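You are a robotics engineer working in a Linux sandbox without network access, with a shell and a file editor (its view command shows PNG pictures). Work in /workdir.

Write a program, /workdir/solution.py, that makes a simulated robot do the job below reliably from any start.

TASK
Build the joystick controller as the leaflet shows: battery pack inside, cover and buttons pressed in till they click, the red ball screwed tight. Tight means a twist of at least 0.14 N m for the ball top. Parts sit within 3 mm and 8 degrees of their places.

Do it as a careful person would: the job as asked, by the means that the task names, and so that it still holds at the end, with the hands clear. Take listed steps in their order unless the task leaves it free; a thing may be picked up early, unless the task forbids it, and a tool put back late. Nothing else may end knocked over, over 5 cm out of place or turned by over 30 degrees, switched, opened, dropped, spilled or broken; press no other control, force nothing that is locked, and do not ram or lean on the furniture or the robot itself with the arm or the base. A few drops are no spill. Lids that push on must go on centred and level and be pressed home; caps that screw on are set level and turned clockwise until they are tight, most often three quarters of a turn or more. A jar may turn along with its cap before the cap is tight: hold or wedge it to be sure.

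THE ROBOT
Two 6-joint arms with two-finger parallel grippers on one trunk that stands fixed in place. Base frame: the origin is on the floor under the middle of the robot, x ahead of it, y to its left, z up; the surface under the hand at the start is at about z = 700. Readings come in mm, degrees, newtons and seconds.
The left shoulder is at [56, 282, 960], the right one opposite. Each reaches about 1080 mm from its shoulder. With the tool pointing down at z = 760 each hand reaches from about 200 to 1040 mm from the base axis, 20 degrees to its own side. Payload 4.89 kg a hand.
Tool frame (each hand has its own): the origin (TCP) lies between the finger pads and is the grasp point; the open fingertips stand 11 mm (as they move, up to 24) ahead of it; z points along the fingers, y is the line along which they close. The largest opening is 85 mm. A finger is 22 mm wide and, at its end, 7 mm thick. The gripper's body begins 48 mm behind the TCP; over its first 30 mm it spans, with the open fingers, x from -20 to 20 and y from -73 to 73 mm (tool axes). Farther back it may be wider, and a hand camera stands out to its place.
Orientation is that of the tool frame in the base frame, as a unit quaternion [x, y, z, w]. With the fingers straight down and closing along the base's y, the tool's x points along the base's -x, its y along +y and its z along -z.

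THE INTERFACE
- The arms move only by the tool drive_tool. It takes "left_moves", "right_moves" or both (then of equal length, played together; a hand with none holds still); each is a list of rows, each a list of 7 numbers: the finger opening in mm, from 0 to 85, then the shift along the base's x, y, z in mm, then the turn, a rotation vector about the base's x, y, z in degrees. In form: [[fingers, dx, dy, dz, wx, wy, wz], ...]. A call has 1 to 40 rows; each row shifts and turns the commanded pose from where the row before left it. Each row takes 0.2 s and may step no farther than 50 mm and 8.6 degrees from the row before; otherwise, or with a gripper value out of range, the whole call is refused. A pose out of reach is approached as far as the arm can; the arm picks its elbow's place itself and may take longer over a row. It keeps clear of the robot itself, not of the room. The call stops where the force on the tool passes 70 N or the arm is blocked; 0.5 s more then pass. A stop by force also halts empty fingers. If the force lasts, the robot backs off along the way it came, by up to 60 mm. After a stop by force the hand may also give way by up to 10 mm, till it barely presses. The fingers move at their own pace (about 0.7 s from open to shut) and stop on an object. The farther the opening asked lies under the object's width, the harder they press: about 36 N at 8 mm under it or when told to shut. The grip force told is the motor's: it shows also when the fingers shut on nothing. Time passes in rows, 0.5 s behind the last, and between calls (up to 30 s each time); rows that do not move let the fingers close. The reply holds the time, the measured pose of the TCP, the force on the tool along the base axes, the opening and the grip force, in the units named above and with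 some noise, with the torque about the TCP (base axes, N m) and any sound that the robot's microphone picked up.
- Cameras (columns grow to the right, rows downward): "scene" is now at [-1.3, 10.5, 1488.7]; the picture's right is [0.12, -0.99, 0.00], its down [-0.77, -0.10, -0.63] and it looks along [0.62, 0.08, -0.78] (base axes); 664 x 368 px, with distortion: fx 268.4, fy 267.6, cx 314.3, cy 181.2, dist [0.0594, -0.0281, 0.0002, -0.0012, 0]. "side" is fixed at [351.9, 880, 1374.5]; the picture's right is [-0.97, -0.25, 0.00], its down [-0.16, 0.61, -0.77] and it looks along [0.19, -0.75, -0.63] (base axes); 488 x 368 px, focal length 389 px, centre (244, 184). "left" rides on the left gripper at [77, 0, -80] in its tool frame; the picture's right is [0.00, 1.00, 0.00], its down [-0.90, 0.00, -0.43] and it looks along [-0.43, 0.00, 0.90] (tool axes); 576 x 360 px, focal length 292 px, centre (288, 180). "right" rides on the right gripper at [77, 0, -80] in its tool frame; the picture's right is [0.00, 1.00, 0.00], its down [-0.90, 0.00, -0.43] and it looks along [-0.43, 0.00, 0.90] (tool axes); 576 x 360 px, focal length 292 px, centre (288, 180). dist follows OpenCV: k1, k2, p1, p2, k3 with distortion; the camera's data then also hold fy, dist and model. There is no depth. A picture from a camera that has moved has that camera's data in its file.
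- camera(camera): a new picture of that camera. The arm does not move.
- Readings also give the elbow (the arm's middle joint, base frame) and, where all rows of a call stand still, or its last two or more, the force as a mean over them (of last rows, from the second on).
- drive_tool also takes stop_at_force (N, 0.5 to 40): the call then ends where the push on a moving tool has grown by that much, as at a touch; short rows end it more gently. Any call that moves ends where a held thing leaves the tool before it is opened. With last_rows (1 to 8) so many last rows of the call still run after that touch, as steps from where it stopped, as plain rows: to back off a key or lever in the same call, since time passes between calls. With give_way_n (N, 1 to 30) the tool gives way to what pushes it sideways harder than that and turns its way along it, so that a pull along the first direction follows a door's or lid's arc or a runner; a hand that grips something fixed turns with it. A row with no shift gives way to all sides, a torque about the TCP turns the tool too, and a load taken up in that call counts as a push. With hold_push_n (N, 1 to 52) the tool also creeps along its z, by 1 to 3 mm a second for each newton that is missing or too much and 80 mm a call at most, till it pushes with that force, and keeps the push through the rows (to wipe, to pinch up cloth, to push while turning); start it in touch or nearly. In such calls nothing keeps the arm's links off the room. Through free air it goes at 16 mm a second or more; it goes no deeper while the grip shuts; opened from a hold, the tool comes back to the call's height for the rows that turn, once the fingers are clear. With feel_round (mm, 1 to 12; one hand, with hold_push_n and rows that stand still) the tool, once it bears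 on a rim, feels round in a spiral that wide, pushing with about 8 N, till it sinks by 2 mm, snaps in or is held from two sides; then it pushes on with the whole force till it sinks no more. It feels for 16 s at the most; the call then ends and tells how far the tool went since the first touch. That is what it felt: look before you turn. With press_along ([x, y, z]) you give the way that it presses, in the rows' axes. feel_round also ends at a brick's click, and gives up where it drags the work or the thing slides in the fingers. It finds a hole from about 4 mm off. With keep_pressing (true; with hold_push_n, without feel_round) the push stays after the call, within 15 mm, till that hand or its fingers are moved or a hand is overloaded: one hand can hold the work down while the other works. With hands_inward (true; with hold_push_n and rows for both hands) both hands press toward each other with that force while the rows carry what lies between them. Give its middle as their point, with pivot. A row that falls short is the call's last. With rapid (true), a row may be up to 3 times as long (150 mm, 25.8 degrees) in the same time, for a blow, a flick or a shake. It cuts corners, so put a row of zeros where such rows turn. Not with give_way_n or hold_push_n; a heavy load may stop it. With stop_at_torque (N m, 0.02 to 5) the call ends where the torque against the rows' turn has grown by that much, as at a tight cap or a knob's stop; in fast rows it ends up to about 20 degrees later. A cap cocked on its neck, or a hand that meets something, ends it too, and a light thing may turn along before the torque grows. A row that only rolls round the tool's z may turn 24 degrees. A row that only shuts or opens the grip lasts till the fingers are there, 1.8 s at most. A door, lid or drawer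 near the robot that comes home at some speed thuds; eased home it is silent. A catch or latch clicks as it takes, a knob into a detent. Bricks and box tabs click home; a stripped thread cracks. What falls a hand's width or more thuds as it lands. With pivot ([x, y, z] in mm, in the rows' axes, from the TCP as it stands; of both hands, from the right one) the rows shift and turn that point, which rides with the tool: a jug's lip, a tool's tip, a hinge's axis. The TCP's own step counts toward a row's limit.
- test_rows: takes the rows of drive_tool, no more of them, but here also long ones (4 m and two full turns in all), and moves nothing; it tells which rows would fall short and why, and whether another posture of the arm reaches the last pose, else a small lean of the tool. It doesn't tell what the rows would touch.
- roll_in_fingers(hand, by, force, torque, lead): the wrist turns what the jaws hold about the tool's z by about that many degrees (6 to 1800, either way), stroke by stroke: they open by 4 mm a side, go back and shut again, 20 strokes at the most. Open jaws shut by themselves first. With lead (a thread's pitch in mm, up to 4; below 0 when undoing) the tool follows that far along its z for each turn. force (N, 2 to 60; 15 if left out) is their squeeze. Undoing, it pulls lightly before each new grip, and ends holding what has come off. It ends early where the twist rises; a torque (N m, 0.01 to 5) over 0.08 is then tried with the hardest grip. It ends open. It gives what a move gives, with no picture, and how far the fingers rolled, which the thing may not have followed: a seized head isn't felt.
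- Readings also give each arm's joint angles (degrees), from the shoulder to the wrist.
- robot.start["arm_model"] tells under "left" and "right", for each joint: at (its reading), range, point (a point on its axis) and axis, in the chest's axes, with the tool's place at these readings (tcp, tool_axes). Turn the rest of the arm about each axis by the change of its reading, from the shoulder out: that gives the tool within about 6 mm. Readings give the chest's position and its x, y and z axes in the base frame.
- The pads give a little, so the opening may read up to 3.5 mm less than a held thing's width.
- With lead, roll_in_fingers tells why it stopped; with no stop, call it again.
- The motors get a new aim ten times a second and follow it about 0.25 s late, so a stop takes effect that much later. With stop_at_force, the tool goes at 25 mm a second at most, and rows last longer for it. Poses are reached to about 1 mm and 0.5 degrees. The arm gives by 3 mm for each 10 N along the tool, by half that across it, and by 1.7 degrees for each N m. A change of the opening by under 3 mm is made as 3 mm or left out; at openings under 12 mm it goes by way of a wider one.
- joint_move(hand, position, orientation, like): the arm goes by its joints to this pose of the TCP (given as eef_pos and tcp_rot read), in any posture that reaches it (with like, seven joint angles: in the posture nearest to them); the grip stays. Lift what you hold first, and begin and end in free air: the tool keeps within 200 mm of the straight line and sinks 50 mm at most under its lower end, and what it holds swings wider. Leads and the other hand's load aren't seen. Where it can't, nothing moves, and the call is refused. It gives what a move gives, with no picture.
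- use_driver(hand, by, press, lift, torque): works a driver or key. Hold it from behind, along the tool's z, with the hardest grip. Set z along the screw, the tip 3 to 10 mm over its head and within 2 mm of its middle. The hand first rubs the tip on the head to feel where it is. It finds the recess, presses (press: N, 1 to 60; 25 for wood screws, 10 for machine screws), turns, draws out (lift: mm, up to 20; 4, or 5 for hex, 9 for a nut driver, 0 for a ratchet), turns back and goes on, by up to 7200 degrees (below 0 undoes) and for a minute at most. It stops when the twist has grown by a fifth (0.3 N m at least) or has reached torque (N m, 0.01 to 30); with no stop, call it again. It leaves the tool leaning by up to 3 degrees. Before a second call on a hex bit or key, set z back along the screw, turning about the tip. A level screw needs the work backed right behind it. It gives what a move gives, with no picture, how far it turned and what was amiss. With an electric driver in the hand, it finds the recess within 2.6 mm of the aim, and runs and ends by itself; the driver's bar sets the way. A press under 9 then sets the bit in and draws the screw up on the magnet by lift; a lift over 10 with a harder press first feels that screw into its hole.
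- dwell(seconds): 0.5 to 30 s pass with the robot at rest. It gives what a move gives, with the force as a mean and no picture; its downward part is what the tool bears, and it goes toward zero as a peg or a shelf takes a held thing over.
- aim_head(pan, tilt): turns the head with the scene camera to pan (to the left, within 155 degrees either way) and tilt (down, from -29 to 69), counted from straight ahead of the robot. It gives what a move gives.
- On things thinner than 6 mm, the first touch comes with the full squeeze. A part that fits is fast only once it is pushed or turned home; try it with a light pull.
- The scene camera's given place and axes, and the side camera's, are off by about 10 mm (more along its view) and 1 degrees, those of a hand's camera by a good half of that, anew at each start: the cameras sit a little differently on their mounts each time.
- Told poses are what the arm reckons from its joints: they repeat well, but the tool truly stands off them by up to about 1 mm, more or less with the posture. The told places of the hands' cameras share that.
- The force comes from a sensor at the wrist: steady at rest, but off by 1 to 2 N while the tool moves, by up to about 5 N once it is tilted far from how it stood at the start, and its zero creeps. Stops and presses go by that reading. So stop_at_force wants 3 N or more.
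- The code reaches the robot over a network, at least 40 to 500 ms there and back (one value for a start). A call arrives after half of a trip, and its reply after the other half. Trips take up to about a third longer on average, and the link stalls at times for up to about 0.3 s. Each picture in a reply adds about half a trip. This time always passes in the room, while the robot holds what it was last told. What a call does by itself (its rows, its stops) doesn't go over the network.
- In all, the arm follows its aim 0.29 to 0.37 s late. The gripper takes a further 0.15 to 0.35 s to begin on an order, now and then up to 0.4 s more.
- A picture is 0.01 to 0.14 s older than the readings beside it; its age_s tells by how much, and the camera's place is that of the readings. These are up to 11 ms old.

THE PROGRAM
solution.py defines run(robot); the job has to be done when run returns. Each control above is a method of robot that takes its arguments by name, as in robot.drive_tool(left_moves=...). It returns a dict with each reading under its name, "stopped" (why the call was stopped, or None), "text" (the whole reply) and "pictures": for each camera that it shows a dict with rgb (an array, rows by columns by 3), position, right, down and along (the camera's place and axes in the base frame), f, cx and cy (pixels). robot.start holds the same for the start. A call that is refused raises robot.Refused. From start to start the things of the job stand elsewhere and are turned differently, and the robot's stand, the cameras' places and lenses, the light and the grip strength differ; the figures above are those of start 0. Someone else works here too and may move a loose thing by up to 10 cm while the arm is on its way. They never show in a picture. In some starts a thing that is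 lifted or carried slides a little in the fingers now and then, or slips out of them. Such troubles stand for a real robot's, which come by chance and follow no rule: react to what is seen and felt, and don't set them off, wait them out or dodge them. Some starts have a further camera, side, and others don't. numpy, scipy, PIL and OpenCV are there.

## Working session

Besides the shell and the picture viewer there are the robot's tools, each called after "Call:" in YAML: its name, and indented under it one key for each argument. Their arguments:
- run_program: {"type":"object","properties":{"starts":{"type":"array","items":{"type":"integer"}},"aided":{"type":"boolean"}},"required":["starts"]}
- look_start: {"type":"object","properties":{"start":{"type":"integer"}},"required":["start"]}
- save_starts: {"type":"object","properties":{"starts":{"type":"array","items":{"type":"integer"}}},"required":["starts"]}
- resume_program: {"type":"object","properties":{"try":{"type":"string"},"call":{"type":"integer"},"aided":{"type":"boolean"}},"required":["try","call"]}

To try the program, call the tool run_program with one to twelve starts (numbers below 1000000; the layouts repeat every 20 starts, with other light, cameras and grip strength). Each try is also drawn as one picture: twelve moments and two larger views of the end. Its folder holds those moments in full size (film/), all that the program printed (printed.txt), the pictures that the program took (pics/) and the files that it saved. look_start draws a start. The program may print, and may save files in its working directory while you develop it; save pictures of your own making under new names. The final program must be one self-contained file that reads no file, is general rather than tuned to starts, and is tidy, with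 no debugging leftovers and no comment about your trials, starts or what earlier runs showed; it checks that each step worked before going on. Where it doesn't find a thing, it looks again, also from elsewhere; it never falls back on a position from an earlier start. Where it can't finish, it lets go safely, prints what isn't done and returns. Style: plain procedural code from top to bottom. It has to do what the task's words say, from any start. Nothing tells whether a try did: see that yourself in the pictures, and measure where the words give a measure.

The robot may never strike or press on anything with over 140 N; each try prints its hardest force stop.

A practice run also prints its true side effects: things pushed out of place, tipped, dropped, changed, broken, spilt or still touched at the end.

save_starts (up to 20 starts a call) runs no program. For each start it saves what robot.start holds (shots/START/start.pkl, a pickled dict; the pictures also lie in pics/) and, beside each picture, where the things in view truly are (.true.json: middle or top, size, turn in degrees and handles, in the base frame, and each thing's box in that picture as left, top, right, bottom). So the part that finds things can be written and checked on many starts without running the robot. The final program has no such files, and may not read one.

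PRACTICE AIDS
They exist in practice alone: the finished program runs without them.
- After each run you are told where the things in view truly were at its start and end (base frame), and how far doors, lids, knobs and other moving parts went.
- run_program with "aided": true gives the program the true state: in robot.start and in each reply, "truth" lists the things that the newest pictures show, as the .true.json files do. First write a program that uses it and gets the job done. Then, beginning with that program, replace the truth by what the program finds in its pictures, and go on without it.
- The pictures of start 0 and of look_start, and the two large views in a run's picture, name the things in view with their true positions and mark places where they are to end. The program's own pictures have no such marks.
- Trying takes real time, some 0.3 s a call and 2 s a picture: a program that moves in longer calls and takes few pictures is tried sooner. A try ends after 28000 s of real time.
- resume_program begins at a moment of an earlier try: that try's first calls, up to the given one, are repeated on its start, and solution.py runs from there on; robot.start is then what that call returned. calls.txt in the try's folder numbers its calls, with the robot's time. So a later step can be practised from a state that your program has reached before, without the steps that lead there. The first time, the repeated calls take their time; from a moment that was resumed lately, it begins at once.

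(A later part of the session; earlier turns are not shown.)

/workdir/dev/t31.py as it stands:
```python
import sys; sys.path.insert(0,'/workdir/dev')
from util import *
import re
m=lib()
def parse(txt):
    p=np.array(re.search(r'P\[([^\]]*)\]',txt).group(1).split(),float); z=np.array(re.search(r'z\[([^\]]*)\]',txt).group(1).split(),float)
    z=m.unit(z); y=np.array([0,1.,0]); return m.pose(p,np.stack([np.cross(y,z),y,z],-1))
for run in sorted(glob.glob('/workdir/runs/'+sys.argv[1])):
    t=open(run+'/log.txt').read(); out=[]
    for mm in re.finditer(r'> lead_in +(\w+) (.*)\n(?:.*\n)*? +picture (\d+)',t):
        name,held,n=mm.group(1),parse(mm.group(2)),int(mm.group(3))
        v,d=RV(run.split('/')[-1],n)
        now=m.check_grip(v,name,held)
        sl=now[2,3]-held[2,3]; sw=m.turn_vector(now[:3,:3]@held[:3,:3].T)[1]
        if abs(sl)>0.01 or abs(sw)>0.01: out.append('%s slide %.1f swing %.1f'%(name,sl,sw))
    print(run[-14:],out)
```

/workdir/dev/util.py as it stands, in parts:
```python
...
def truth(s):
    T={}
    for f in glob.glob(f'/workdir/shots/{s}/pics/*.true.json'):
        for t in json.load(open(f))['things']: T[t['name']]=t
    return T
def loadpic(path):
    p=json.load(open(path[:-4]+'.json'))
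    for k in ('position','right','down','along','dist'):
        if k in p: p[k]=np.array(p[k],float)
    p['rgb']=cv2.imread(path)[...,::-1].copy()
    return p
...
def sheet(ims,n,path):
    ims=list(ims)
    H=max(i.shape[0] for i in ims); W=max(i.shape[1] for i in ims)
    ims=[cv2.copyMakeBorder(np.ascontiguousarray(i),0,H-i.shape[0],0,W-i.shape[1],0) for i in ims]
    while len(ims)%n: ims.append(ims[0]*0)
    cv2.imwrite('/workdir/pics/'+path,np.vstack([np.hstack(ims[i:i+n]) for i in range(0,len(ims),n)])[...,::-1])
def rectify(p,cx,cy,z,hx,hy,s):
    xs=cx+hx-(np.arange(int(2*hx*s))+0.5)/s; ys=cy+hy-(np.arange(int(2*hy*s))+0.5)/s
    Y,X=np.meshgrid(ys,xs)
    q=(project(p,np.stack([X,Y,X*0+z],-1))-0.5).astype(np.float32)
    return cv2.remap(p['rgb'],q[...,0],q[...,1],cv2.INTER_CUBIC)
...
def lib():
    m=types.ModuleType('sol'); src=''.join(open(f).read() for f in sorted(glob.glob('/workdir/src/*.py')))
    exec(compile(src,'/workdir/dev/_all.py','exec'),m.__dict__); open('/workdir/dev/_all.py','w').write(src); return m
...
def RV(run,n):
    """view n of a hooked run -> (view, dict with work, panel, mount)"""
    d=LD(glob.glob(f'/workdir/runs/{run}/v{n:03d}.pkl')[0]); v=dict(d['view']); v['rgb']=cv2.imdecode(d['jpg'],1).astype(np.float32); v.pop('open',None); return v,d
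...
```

Call:
run_program:
  starts: [0,2,3,6,8,12,13,15]

```text
start 0: the program ran to its end; ended at 828 s after 403 calls; force stops 0; side effects: none; picture: runs/018_start0/film.png
truly, at the start (base frame, mm): battery pack middle [640.0, 375.0, 717.0], turned -90.0 degrees; lever sleeve middle [462.0, 519.0, 716.0], turned -29.0 degrees; dust washer middle [535.0, 335.0, 714.0], turned -90.0 degrees; red arcade button middle [585.0, -153.0, 721.0], turned -175.0 degrees; yellow arcade button middle [727.0, -221.0, 721.0], turned -175.0 degrees; green arcade button middle [652.0, -147.0, 721.0], turned -175.0 degrees; blue arcade button middle [659.0, -227.0, 721.0], turned -175.0 degrees; orange arcade button middle [591.0, -233.0, 721.0], turned -175.0 degrees; teal arcade button middle [517.0, -158.0, 721.0], turned -175.0 degrees; small white arcade button middle [524.0, -238.0, 721.0], turned -175.0 degrees; small pink arcade button middle [720.0, -141.0, 721.0], turned -175.0 degrees; battery cover middle [720.0, 375.0, 714.0], turned -90.0 degrees; ball top middle [587.0, 375.0, 721.0], turned -180.0 degrees; button tray middle [622.0, -190.0, 706.0], turned -85.0 degrees; lever parts tray middle [625.0, 375.0, 708.0], turned -90.0 degrees; joystick controller case middle [640.0, 100.0, 748.0], turned -90.0 degrees
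truly, at the end (base frame, mm): battery pack middle [708.0, 170.0, 735.0], turned -89.0 degrees; lever sleeve middle [614.0, 178.0, 769.0], turned -29.0 degrees; dust washer middle [615.0, 178.0, 754.0], turned -90.0 degrees; red arcade button middle [642.0, 88.0, 747.0], turned -172.0 degrees; yellow arcade button middle [652.0, 44.0, 747.0], turned -171.0 degrees; green arcade button middle [642.0, 0.0, 747.0], turned -171.0 degrees; blue arcade button middle [588.0, 88.0, 747.0], turned -172.0 degrees; orange arcade button middle [598.0, 44.0, 747.0], turned -171.0 degrees; teal arcade button middle [588.0, 0.0, 747.0], turned -170.0 degrees; small white arcade button middle [708.0, 55.0, 747.0], turned -170.0 degrees; small pink arcade button middle [708.0, 5.0, 747.0], turned -171.0 degrees; battery cover middle [708.0, 170.0, 758.0], turned -90.0 degrees; ball top middle [615.0, 178.0, 802.0], turned 123.0 degrees; lever parts tray middle [625.0, 375.0, 708.0], turned -90.0 degrees; game chip middle [810.0, 530.0, 703.0], turned 90.0 degrees; game chip middle [810.0, 490.0, 703.0], turned 90.0 degrees
The controller is built.
cpu 28 s, pictures 80

start 2: the program ran to its end; ended at 859 s after 389 calls; force stops 0; side effects: none; picture: runs/018_start2/film.png
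truly, at the start (base frame, mm): battery pack middle [640.0, 235.0, 717.0], turned -92.0 degrees; lever sleeve middle [537.0, 279.0, 721.0], turned -92.0 degrees; dust washer middle [534.0, 199.0, 714.0], turned -92.0 degrees; red arcade button middle [599.0, -304.0, 721.0], turned 177.0 degrees; yellow arcade button middle [731.0, -392.0, 721.0], turned 177.0 degrees; green arcade button middle [667.0, -308.0, 721.0], turned 177.0 degrees; blue arcade button middle [663.0, -388.0, 721.0], turned 177.0 degrees; orange arcade button middle [595.0, -384.0, 721.0], turned 177.0 degrees; teal arcade button middle [532.0, -300.0, 721.0], turned 177.0 degrees; small white arcade button middle [527.0, -380.0, 721.0], turned 177.0 degrees; small pink arcade button middle [735.0, -312.0, 721.0], turned 177.0 degrees; battery cover middle [720.0, 232.0, 714.0], turned -92.0 degrees; ball top middle [588.0, 237.0, 721.0], turned 178.0 degrees; lever parts tray middle [625.0, 236.0, 708.0], turned -92.0 degrees; button tray middle [631.0, -346.0, 706.0], turned -93.0 degrees; joystick controller case middle [640.0, -50.0, 748.0], turned -90.0 degrees
truly, at the end (base frame, mm): battery pack middle [707.0, 21.0, 735.0], turned -89.0 degrees; lever sleeve middle [614.0, 29.0, 769.0], turned -95.0 degrees; dust washer middle [614.0, 29.0, 754.0], turned -93.0 degrees; red arcade button middle [641.0, -61.0, 747.0], turned 172.0 degrees; yellow arcade button middle [652.0, -105.0, 747.0], turned 172.0 degrees; green arcade button middle [642.0, -149.0, 747.0], turned 171.0 degrees; blue arcade button middle [587.0, -61.0, 747.0], turned 172.0 degrees; orange arcade button middle [598.0, -105.0, 747.0], turned 172.0 degrees; teal arcade button middle [588.0, -149.0, 747.0],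 turned 174.0 degrees; small white arcade button middle [708.0, -93.0, 747.0], turned 172.0 degrees; small pink arcade button middle [708.0, -143.0, 747.0], turned 173.0 degrees; battery cover middle [706.0, 22.0, 758.0], turned -89.0 degrees; ball top middle [613.0, 29.0, 802.0], turned 120.0 degrees; button tray middle [631.0, -346.0, 706.0], turned -93.0 degrees; lever parts tray middle [625.0, 236.0, 708.0], turned -92.0 degrees; game chip middle [810.0, 500.0, 703.0], turned 90.0 degrees
The controller is built.
cpu 29 s, pictures 77

start 3: the program ran to its end; ended at 807 s after 397 calls; force stops 0; side effects: none; picture: runs/018_start3/film.png
truly, at the start (base frame, mm): battery pack middle [590.0, 175.0, 717.0], turned -90.0 degrees; lever sleeve middle [457.0, 305.0, 716.0], turned 143.0 degrees; dust washer middle [485.0, 135.0, 714.0], turned -90.0 degrees; red arcade button middle [541.0, -335.0, 721.0], turned -180.0 degrees; yellow arcade button middle [677.0, -415.0, 721.0], turned -180.0 degrees; green arcade button middle [609.0, -335.0, 721.0], turned -180.0 degrees; blue arcade button middle [609.0, -415.0, 721.0], turned -180.0 degrees; orange arcade button middle [541.0, -415.0, 721.0], turned -180.0 degrees; teal arcade button middle [473.0, -335.0, 721.0], turned -180.0 degrees; small white arcade button middle [473.0, -415.0, 721.0], turned -180.0 degrees; small pink arcade button middle [677.0, -335.0, 721.0], turned -180.0 degrees; battery cover middle [670.0, 175.0, 714.0], turned -90.0 degrees; ball top middle [537.0, 175.0, 721.0], turned -180.0 degrees; button tray middle [575.0, -375.0, 706.0], turned -90.0 degrees; joystick controller case middle [590.0, -100.0, 748.0], turned -90.0 degrees; lever parts tray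 middle [575.0, 175.0, 708.0], turned -90.0 degrees
truly, at the end (base frame, mm): battery pack middle [658.0, -29.0, 735.0], turned -90.0 degrees; lever sleeve middle [565.0, -22.0, 769.0], turned 141.0 degrees; dust washer middle [565.0, -22.0, 754.0], turned -90.0 degrees; red arcade button middle [592.0, -111.0, 747.0], turned -180.0 degrees; yellow arcade button middle [602.0, -155.0, 747.0], turned -180.0 degrees; green arcade button middle [592.0, -199.0, 747.0], turned 180.0 degrees; blue arcade button middle [538.0, -111.0, 747.0], turned 179.0 degrees; orange arcade button middle [548.0, -155.0, 747.0], turned 179.0 degrees; teal arcade button middle [538.0, -199.0, 747.0], turned -180.0 degrees; small white arcade button middle [658.0, -144.0, 747.0], turned -180.0 degrees; small pink arcade button middle [658.0, -194.0, 747.0], turned -179.0 degrees; battery cover middle [658.0, -29.0, 758.0], turned -90.0 degrees; ball top middle [565.0, -21.0, 802.0], turned 123.0 degrees; button tray middle [575.0, -375.0, 706.0], turned -90.0 degrees; game chip middle [760.0, 530.0, 703.0], turned 90.0 degrees; game chip middle [760.0, 490.0, 703.0], turned 90.0 degrees
The controller is built.
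cpu 27 s, pictures 77

start 6: the program ran to its end; ended at 1028 s after 462 calls; force stops 0; side effects: none; picture: runs/018_start6/film.png
truly, at the start (base frame, mm): battery pack middle [740.0, 325.0, 717.0], turned -90.0 degrees; lever sleeve middle [610.0, 450.0, 716.0], turned 2.0 degrees; dust washer middle [635.0, 285.0, 714.0], turned -90.0 degrees; red arcade button middle [700.0, -188.0, 721.0], turned 176.0 degrees; yellow arcade button middle [829.0, -277.0, 721.0], turned 176.0 degrees; green arcade button middle [767.0, -193.0, 721.0], turned 176.0 degrees; blue arcade button middle [762.0, -272.0, 721.0], turned 176.0 degrees; orange arcade button middle [694.0, -267.0, 721.0], turned 176.0 degrees; teal arcade button middle [632.0, -183.0, 721.0], turned 176.0 degrees; small white arcade button middle [626.0, -263.0, 721.0], turned 176.0 degrees; small pink arcade button middle [835.0, -198.0, 721.0], turned 176.0 degrees; battery cover middle [820.0, 325.0, 714.0], turned -90.0 degrees; ball top middle [687.0, 325.0, 721.0], turned -180.0 degrees; button tray middle [731.0, -230.0, 706.0], turned -94.0 degrees; lever parts tray middle [725.0, 325.0, 708.0], turned -90.0 degrees; joystick controller case middle [740.0, 50.0, 748.0], turned -90.0 degrees
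truly, at the end (base frame, mm): battery pack middle [807.0, 121.0, 735.0], turned -90.0 degrees; lever sleeve middle [714.0, 129.0, 769.0], turned 0.0 degrees; dust washer middle [715.0, 129.0, 754.0], turned -89.0 degrees; red arcade button middle [742.0, 38.0, 747.0], turned 173.0 degrees; yellow arcade button middle [752.0, -6.0, 747.0], turned 173.0 degrees; green arcade button middle [742.0, -50.0, 747.0], turned 173.0 degrees; blue arcade button middle [688.0, 38.0, 747.0], turned 173.0 degrees; orange arcade button middle [698.0, -6.0, 747.0], turned 173.0 degrees; teal arcade button middle [688.0, -50.0, 747.0], turned 172.0 degrees; small white arcade button middle [808.0, 5.0, 747.0], turned 173.0 degrees; small pink arcade button middle [808.0, -45.0, 747.0], turned 174.0 degrees; battery cover middle [808.0, 120.0, 758.0], turned -90.0 degrees; ball top middle [715.0, 128.0, 802.0], turned 122.0 degrees; lever parts tray middle [725.0, 325.0, 708.0], turned -90.0 degrees
The controller is built.
cpu 28 s, pictures 94

start 8: the program ran to its end; ended at 870 s after 406 calls; force stops 0; side effects: none; picture: runs/018_start8/film.png
truly, at the start (base frame, mm): battery pack middle [690.0, 225.0, 717.0], turned -90.0 degrees; lever sleeve middle [585.0, 265.0, 721.0], turned -90.0 degrees; dust washer middle [585.0, 185.0, 714.0], turned -90.0 degrees; red arcade button middle [633.0, -337.0, 721.0], turned -174.0 degrees; yellow arcade button middle [776.0, -402.0, 721.0], turned -174.0 degrees; green arcade button middle [700.0, -330.0, 721.0], turned -174.0 degrees; blue arcade button middle [709.0, -409.0, 721.0], turned -174.0 degrees; orange arcade button middle [641.0, -416.0, 721.0], turned -174.0 degrees; teal arcade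 button middle [565.0, -344.0, 721.0], turned -174.0 degrees; small white arcade button middle [573.0, -424.0, 721.0], turned -174.0 degrees; small pink arcade button middle [768.0, -322.0, 721.0], turned -174.0 degrees; battery cover middle [770.0, 225.0, 714.0], turned -90.0 degrees; ball top middle [637.0, 225.0, 721.0], turned -180.0 degrees; lever parts tray middle [675.0, 225.0, 708.0], turned -90.0 degrees; joystick controller case middle [690.0, -50.0, 748.0], turned -90.0 degrees; button tray middle [671.0, -373.0, 706.0], turned -84.0 degrees
truly, at the end (base frame, mm): battery pack middle [757.0, 20.0, 735.0], turned -89.0 degrees; lever sleeve middle [664.0, 28.0, 769.0], turned -90.0 degrees; dust washer middle [664.0, 28.0, 754.0], turned -90.0 degrees; red arcade button middle [691.0, -62.0, 747.0], turned -170.0 degrees; yellow arcade button middle [702.0, -105.0, 747.0], turned -171.0 degrees; green arcade button middle [692.0, -150.0, 747.0], turned -171.0 degrees; blue arcade button middle [637.0, -62.0, 747.0], turned -172.0 degrees; orange arcade button middle [648.0, -106.0, 747.0], turned -171.0 degrees; teal arcade button middle [638.0, -150.0, 747.0], turned -170.0 degrees; small white arcade button middle [758.0, -94.0, 747.0], turned -171.0 degrees; small pink arcade button middle [758.0, -144.0, 747.0], turned -170.0 degrees; battery cover middle [757.0, 21.0, 758.0], turned -90.0 degrees; ball top middle [664.0, 28.0, 802.0], turned 123.0 degrees; button tray middle [671.0, -373.0, 706.0], turned -84.0 degrees
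The controller is built.
cpu 27 s, pictures 79

start 12: the program ran to its end; ended at 837 s after 437 calls; force stops 0; side effects: none; picture: runs/018_start12/film.png
truly, at the start (base frame, mm): battery pack middle [690.0, 275.0, 717.0], turned -90.0 degrees; lever sleeve middle [585.0, 315.0, 721.0], turned -90.0 degrees; dust washer middle [585.0, 235.0, 714.0], turned -90.0 degrees; red arcade button middle [641.0, -246.0, 721.0], turned -174.0 degrees; yellow arcade button middle [785.0, -313.0, 721.0], turned -174.0 degrees; green arcade button middle [709.0, -240.0, 721.0], turned -174.0 degrees; blue arcade button middle [717.0, -319.0, 721.0], turned -174.0 degrees; orange arcade button middle [649.0, -326.0, 721.0], turned -174.0 degrees; teal arcade button middle [574.0, -253.0, 721.0], turned -174.0 degrees; small white arcade button middle [581.0, -333.0, 721.0], turned -174.0 degrees; small pink arcade button middle [777.0, -233.0, 721.0], turned -174.0 degrees; battery cover middle [770.0, 275.0, 714.0], turned -90.0 degrees; ball top middle [637.0, 275.0, 721.0], turned -180.0 degrees; lever parts tray middle [675.0, 275.0, 708.0], turned -90.0 degrees; button tray middle [679.0, -283.0, 706.0], turned -84.0 degrees; game chip middle [860.0, 350.0, 703.0], turned 90.0 degrees
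truly, at the end (base frame, mm): battery pack middle [759.0, 70.0, 735.0], turned -90.0 degrees; lever sleeve middle [665.0, 78.0, 769.0], turned -87.0 degrees; dust washer middle [665.0, 79.0, 754.0], turned -90.0 degrees; red arcade button middle [692.0, -12.0, 747.0], turned -171.0 degrees; yellow arcade button middle [702.0, -56.0, 747.0], turned -173.0 degrees; green arcade button middle [692.0, -100.0, 747.0], turned -173.0 degrees; blue arcade button middle [638.0, -12.0, 747.0], turned -172.0 degrees; orange arcade button middle [648.0, -56.0, 747.0], turned -173.0 degrees; teal arcade button middle [638.0, -100.0, 747.0], turned -171.0 degrees; small white arcade button middle [758.0, -45.0, 747.0], turned -172.0 degrees; small pink arcade button middle [758.0, -95.0, 747.0], turned -172.0 degrees; battery cover middle [758.0, 70.0, 758.0], turned -90.0 degrees; ball top middle [665.0, 78.0, 802.0], turned 123.0 degrees; button tray middle [679.0, -283.0, 706.0], turned -84.0 degrees; lever parts tray middle [675.0, 275.0, 708.0], turned -90.0 degrees
The controller is built.
cpu 40 s, pictures 92

start 13: the program ran to its end; ended at 829 s after 391 calls; force stops 0; side effects: none; picture: runs/018_start13/film.png
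truly, at the start (base frame, mm): battery pack middle [692.0, 263.0, 717.0], turned -90.0 degrees; lever sleeve middle [587.0, 302.0, 721.0], turned -90.0 degrees; dust washer middle [587.0, 222.0, 714.0], turned -90.0 degrees; red arcade button middle [635.0, -274.0, 721.0], turned -174.0 degrees; yellow arcade button middle [779.0, -339.0, 721.0], turned -174.0 degrees; green arcade button middle [703.0, -267.0, 721.0], turned -174.0 degrees; blue arcade button middle [711.0, -346.0, 721.0], turned -174.0 degrees; orange arcade button middle [644.0, -354.0, 721.0], turned -174.0 degrees; teal arcade button middle [567.0, -281.0, 721.0], turned -174.0 degrees; small white arcade button middle [576.0, -361.0, 721.0], turned -174.0 degrees; small pink arcade button middle [770.0, -260.0, 721.0], turned -174.0 degrees; battery cover middle [772.0, 264.0, 714.0], turned -90.0 degrees; ball top middle [639.0, 263.0, 721.0], turned -180.0 degrees; lever parts tray middle [677.0, 263.0, 708.0], turned -90.0 degrees; button tray middle [673.0, -310.0, 706.0], turned -84.0 degrees; joystick controller case middle [690.0, 0.0, 748.0], turned -90.0 degrees
truly, at the end (base frame, mm): battery pack middle [757.0, 70.0, 735.0], turned -88.0 degrees; lever sleeve middle [664.0, 78.0, 769.0], turned -89.0 degrees; dust washer middle [665.0, 78.0, 754.0], turned -89.0 degrees; red arcade button middle [692.0, -12.0, 747.0], turned -169.0 degrees; yellow arcade button middle [702.0, -56.0, 747.0], turned -171.0 degrees; green arcade button middle [692.0, -100.0, 747.0], turned -170.0 degrees; blue arcade button middle [638.0, -12.0, 747.0], turned -171.0 degrees; orange arcade button middle [648.0, -56.0, 747.0], turned -171.0 degrees; teal arcade button middle [638.0, -100.0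, 747.0], turned -171.0 degrees; small white arcade button middle [758.0, -45.0, 747.0], turned -169.0 degrees; small pink arcade button middle [758.0, -95.0, 747.0], turned -170.0 degrees; battery cover middle [757.0, 70.0, 758.0], turned -90.0 degrees; ball top middle [664.0, 78.0, 802.0], turned 108.0 degrees; button tray middle [673.0, -310.0, 706.0], turned -84.0 degrees; lever parts tray middle [677.0, 263.0, 708.0], turned -90.0 degrees
The controller is built.
cpu 28 s, pictures 77

start 15: the program ran to its end; ended at 882 s after 421 calls; force stops 0; side effects: none; picture: runs/018_start15/film.png
truly, at the start (base frame, mm): battery pack middle [740.0, 275.0, 717.0], turned -90.0 degrees; lever sleeve middle [643.0, 413.0, 716.0], turned -21.0 degrees; dust washer middle [635.0, 235.0, 714.0], turned -90.0 degrees; red arcade button middle [689.0, -235.0, 721.0], turned -179.0 degrees; yellow arcade button middle [827.0, -312.0, 721.0], turned -179.0 degrees; green arcade button middle [757.0, -233.0, 721.0], turned -179.0 degrees; blue arcade button middle [759.0, -313.0, 721.0], turned -179.0 degrees; orange arcade button middle [691.0, -315.0, 721.0], turned -179.0 degrees; teal arcade button middle [621.0, -236.0, 721.0], turned -179.0 degrees; small white arcade button middle [623.0, -316.0, 721.0], turned -179.0 degrees; small pink arcade button middle [825.0, -232.0, 721.0], turned -179.0 degrees; battery cover middle [820.0, 275.0, 714.0], turned -90.0 degrees; ball top middle [687.0, 275.0, 721.0], turned -180.0 degrees; joystick controller case middle [740.0, 0.0, 748.0], turned -90.0 degrees; lever parts tray middle [725.0, 275.0, 708.0], turned -90.0 degrees; button tray middle [724.0, -274.0, 706.0], turned -89.0 degrees
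truly, at the end (base frame, mm): battery pack middle [807.0, 70.0, 735.0], turned -90.0 degrees; lever sleeve middle [714.0, 78.0, 769.0], turned -17.0 degrees; dust washer middle [714.0, 78.0, 754.0], turned -89.0 degrees; red arcade button middle [742.0, -12.0, 747.0], turned -170.0 degrees; yellow arcade button middle [752.0, -56.0, 747.0], turned -171.0 degrees; green arcade button middle [742.0, -100.0, 747.0], turned -177.0 degrees; blue arcade button middle [688.0, -12.0, 747.0], turned -170.0 degrees; orange arcade button middle [698.0, -56.0, 747.0], turned -178.0 degrees; teal arcade button middle [688.0, -100.0, 747.0], turned -179.0 degrees; small white arcade button middle [808.0, -44.0, 747.0], turned 89.0 degrees; small pink arcade button middle [808.0, -94.0, 747.0], turned -176.0 degrees; battery cover middle [807.0, 71.0, 758.0], turned -89.0 degrees; ball top middle [714.0, 78.0, 802.0], turned 107.0 degrees
The controller is built.
cpu 29 s, pictures 84
```

```bash
cd /workdir
cp -r src src_018; python3 dev/sumlog.py '018*'; python3 dev/t31.py '018*'
```

```text
runs/018_start0 | pre: CAL 5p CAL 5p | battery: 3p Tfail 4p T 1p L H 1p s=-1.07
    sits -1.0 0.0 1.2 0.3 0.1 1.1 0.8 0.8 0.6 0.1 -0.7 0.2 0.0 | feel ['sleeve']
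runs/018_start12 | pre: CAL 5p CAL 5p | white: 2p TURN_OVER 1p Tfail 13p T 1p L H 1p s=2.84 1p s=2.13 H 1p s=2.21
    sits -1.2 0.4 2.2 0.9 0.6 1.6 0.9 0.4 0.8 0.5 0.7 -0.6 -0.1 | feel ['washer']
runs/018_start13 | pre: CAL 5p CAL 5p
    sits -0.4 1.0 1.3 0.5 0.0 1.0 0.2 -0.1 0.6 0.5 -0.1 0.4 -0.3 | feel []
runs/018_start15 | pre: CAL 5p CAL 5p | battery: 4p T 1p L H 1p s=11.89 1p s=11.79 H 1p s=11.54 1p s=11.59 H 1p s=-0.51 | white: 3p Tfail 4p T 1p L H 1p s=1.13
    sits -0.5 0.3 1.1 0.5 0.4 0.6 0.4 0.3 0.4 0.7 -0.6 0.2 -0.2 | feel []
runs/018_start2 | pre: CAL 5p CAL 5p
    sits -1.1 0.3 1.2 0.9 0.6 1.1 0.4 0.3 0.6 0.5 0.6 1.0 -0.7 | feel ['battery']
runs/018_start3 | pre: CAL 5p CAL 5p
    sits -0.9 0.3 1.2 0.3 0.4 0.9 0.1 0.3 0.3 0.0 -0.0 -0.2 -0.2 | feel ['cover']
runs/018_start6 | pre: CAL 5p CAL 5p | battery: 4p T 1p L H 1p s=11.94 1p s=11.92 H 1p s=11.76 1p s=11.70 H 1p s=11.91 1p s=11.69 H 1p s=11.66 1p s=11.75 H 1p s=11.93 1p s=12.10 H 1p s=11.83 1p s=11.89 H 1p s=11.71 1p s=11.66 H 1p s=-1.46 | ball: 2p Tfail 4p T 1p L S 1p s=-0.52
    sits -1.4 0.0 0.9 0.3 0.1 0.8 0.3 -0.0 0.2 -0.0 -0.7 0.3 -0.5 | feel ['washer']
runs/018_start8 | pre: CAL 5p CAL 5p | pink: 2p Tfail 3p T 1p L H 1p s=-0.18
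    sits -1.3 0.3 0.5 -0.1 0.4 0.0 0.6 0.4 0.3 0.3 0.0 0.9 -0.4 | feel []
uns/018_start0 []
ns/018_start12 []
ns/018_start13 []
ns/018_start15 []
uns/018_start2 []
uns/018_start3 []
uns/018_start6 ['battery slide 1.2 swing 0.0']
uns/018_start8 []
```

View /workdir/runs/018_start6/film.png

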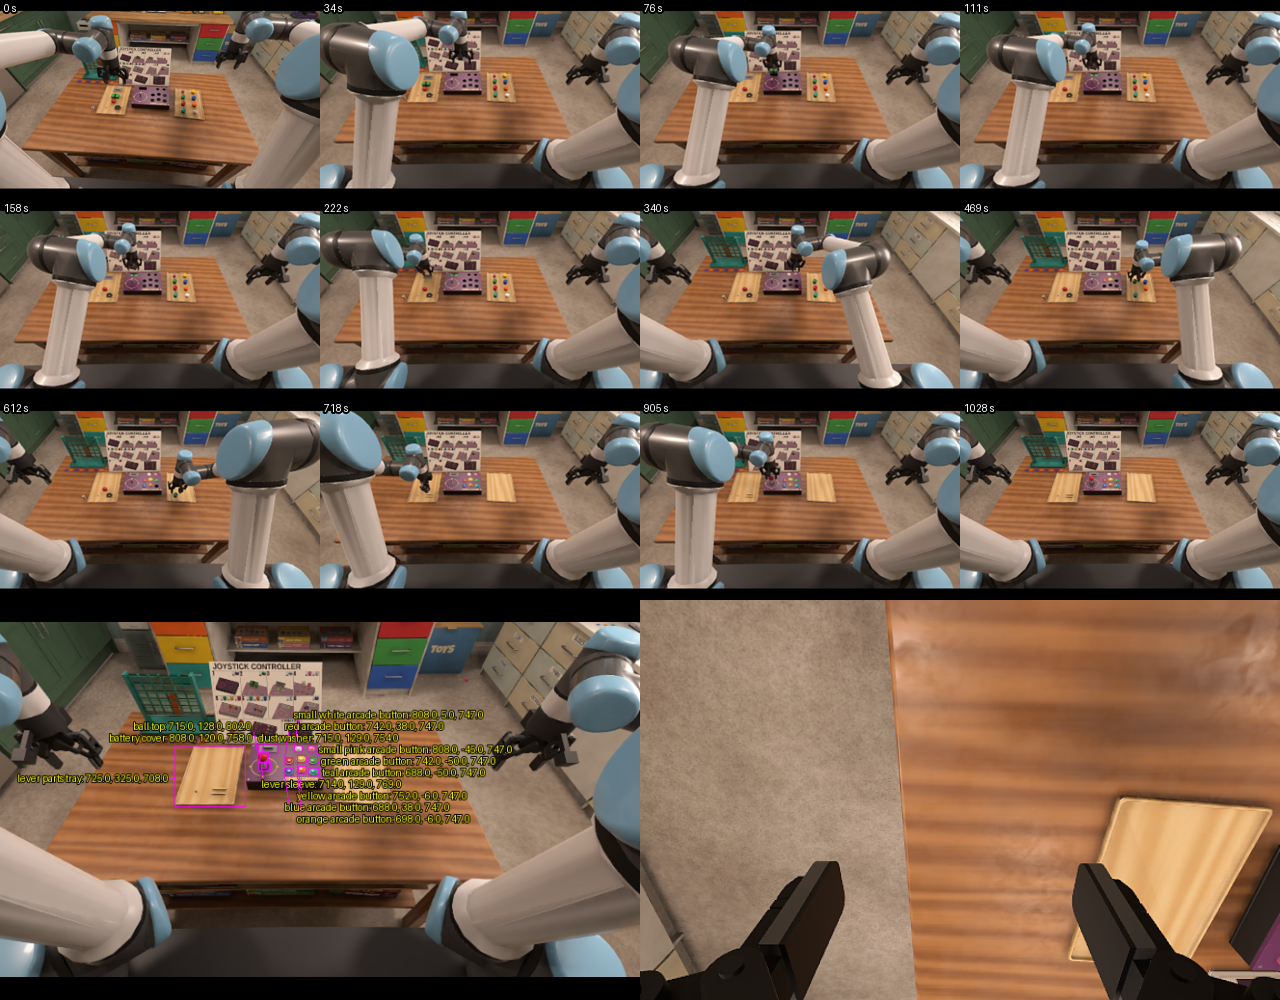

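```bash
cd /workdir && sed -n '/fit_in  white/,/< take = P/p' runs/018_start12/log.txt | grep -E "picture|survey|find_part|refit|take" | cut -c1-150 | head -60; cat > dev/t32.py <<'EOF'
import sys; sys.path.insert(0,'/workdir/dev')
from util import *
m=lib(); ims=[]
run=sys.argv[1]
for n in sys.argv[2:]:
    v,d=RV(run,int(n)); ims.append(np.clip(v['rgb'],0,255).astype(np.uint8))
sheet(ims,2,'c.png')
EOF
python3 dev/t32.py 018_start12 22 23 24 25
```

```text
  > find_part  white
   picture 22
   < survey white = (0.62, P[ 797.1 -351.1  717.4] z[0.99 0.01 0.12] y0.6)
   picture 23
   < survey white = (0.85, P[ 737.7 -351.4  717.1] z[ 0.1  -0.99  0.12] y-83.9)
  < find_part = (P[ 737.7 -351.4  717.1] z[ 0.1  -0.99  0.12] y-83.9, view23)
   > take  white P[ 737.7 -351.4  717.1] z[ 0.1  -0.99  0.12] y-83.9 view23 arr 42.00
    picture 24
    < refit white = (P[ 737.7 -351.4  716.5] z[ 0.11 -0.99  0.12] y-83.9, 0.38)
   < take = None
  > find_part  white
   picture 25
   < survey white = (0.53, P[ 901.5 -217.   715.9] z[-0.47  0.88  0.12] y-242.0)
   picture 26
   < survey white = (0.45, P[ 821.8 -343.3  735.8] z[-0.  0. -1.] y-0.0)
   picture 27
   < survey white = (0.54, P[ 798.3 -352.7  716.9] z[0.99 0.09 0.12] y5.2)
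   picture 28
   < survey white = (0.00, None)
   picture 29
   < survey white = (0.44, P[ 907.5 -377.3  706. ] z[-0.  0.  1.] y-0.0)
   picture 30
   < survey white = (0.57, P[ 867.1 -184.8  716.3] z[-0.06 -0.99  0.12] y-93.5)
   picture 31
   < survey white = (0.43, P[ 868.9 -179.1  716.5] z[-0.04 -0.99  0.12] y-92.5)
   picture 32
   < survey white = (0.74, P[ 581.4 -333.5  709. ] z[-0. -0.  1.] y-0.0)
   picture 33
   < survey white = (0.72, P[ 580.5 -332.6  711.9] z[-0.  0.  1.] y-0.0)
   picture 34
   < survey white = (0.52, P[ 536.  -214.4  736.1] z[-0. -0. -1.] y-0.0)
   picture 35
   < survey white = (0.70, P[ 581.7 -331.5  708.4] z[-0.  0.  1.] y-0.0)
  < find_part = (P[ 580.5 -332.6  711.9] z[-0.  0.  1.] y-0.0, view33)
  > take  white P[ 580.5 -332.6  711.9] z[-0.  0.  1.] y-0.0 view33 arr 42.00
   picture 36
   < refit white = (P[ 581.8 -332.3  705.4] z[-0.  0.  1.] y-0.0, 0.60)
   picture 37
   < refit white = (P[ 582.  -332.5  705.4] z[-0.  0.  1.] y-0.0, 0.76)
  < take = P[ 0.2 -0.  36.8] z[-0. -0. -1.] y0.0
```

View /workdir/pics/c.png

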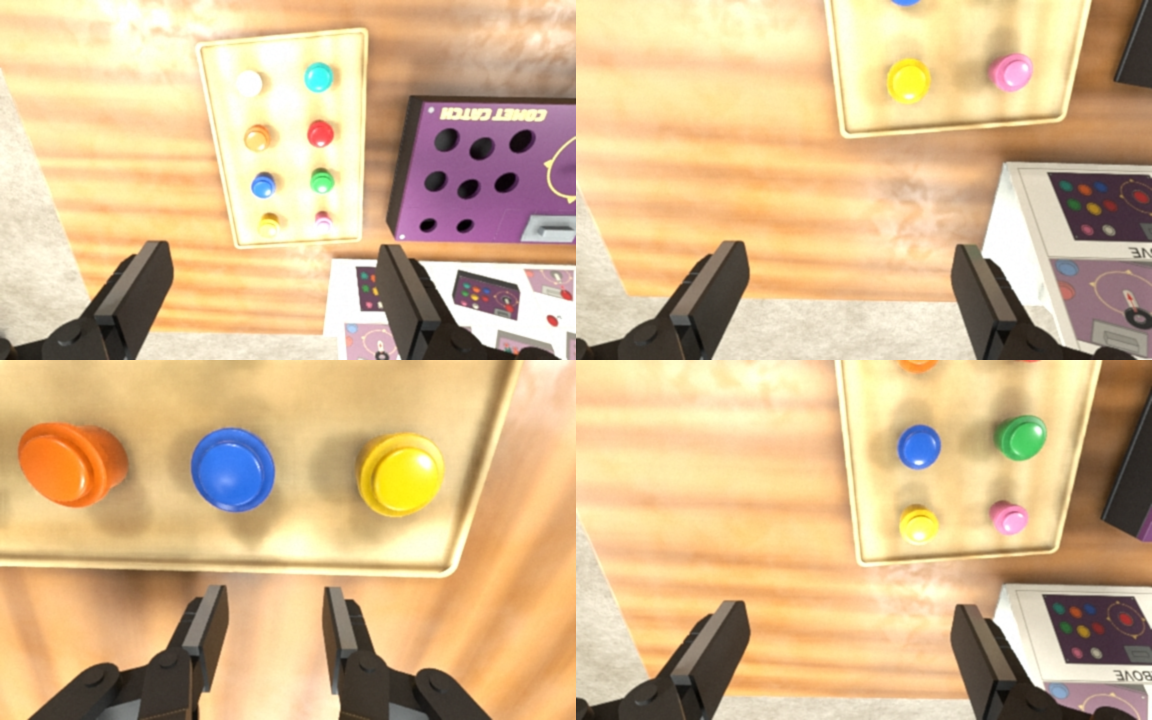

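```bash
cd /workdir && cat > dev/t33.py <<'EOF'
import sys; sys.path.insert(0,'/workdir/dev')
from util import *
ims=[]
for s in (3,6,2,0,5,14):
    p=loadpic(f'/workdir/shots/{s}/pics/000_scene.png'); c=truth(s)['joystick controller case']['centre']
    im=rectify(p,c[0]-50,c[1],700,400,800,0.33).copy()
    for dx in (-100,-200,-300,-400):
        y=int((350-dx)*0.33); cv2.line(im,(0,y),(30,y),(0,255,255),1); cv2.putText(im,str(dx),(32,y+4),0,0.4,(0,255,255))
    cv2.putText(im,'%d %s'%(s,c[:2]),(5,14),0,0.45,(255,255,0)); ims.append(im)
sheet(ims,2,'c.png')
EOF
python3 dev/t33.py
```

```text
Traceback (most recent call last):
  File "/workdir/dev/t33.py", line 5, in <module>
    p=loadpic(f'/workdir/shots/{s}/pics/000_scene.png'); c=truth(s)['joystick controller case']['centre']
                                                           ~~~~~~~~^^^^^^^^^^^^^^^^^^^^^^^^^^^^
KeyError: 'joystick controller case'
```

View /workdir/pics/c.png

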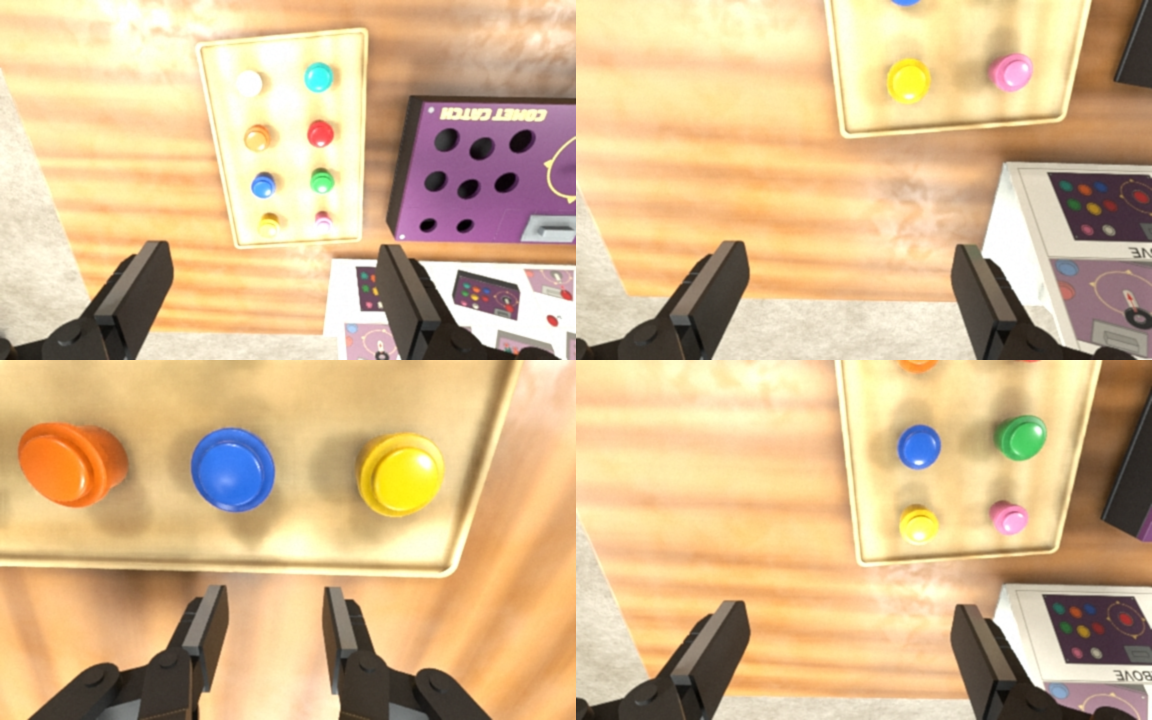

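```bash
cd /workdir && sed -i "s/for s in (3,6,2,0,5,14):/for s in [s for s in (3,6,2,0,5,14,4,8,15) if 'joystick controller case' in truth(s)][:4]:/" dev/t33.py && python3 dev/t33.py
```

```text
(no output)
```

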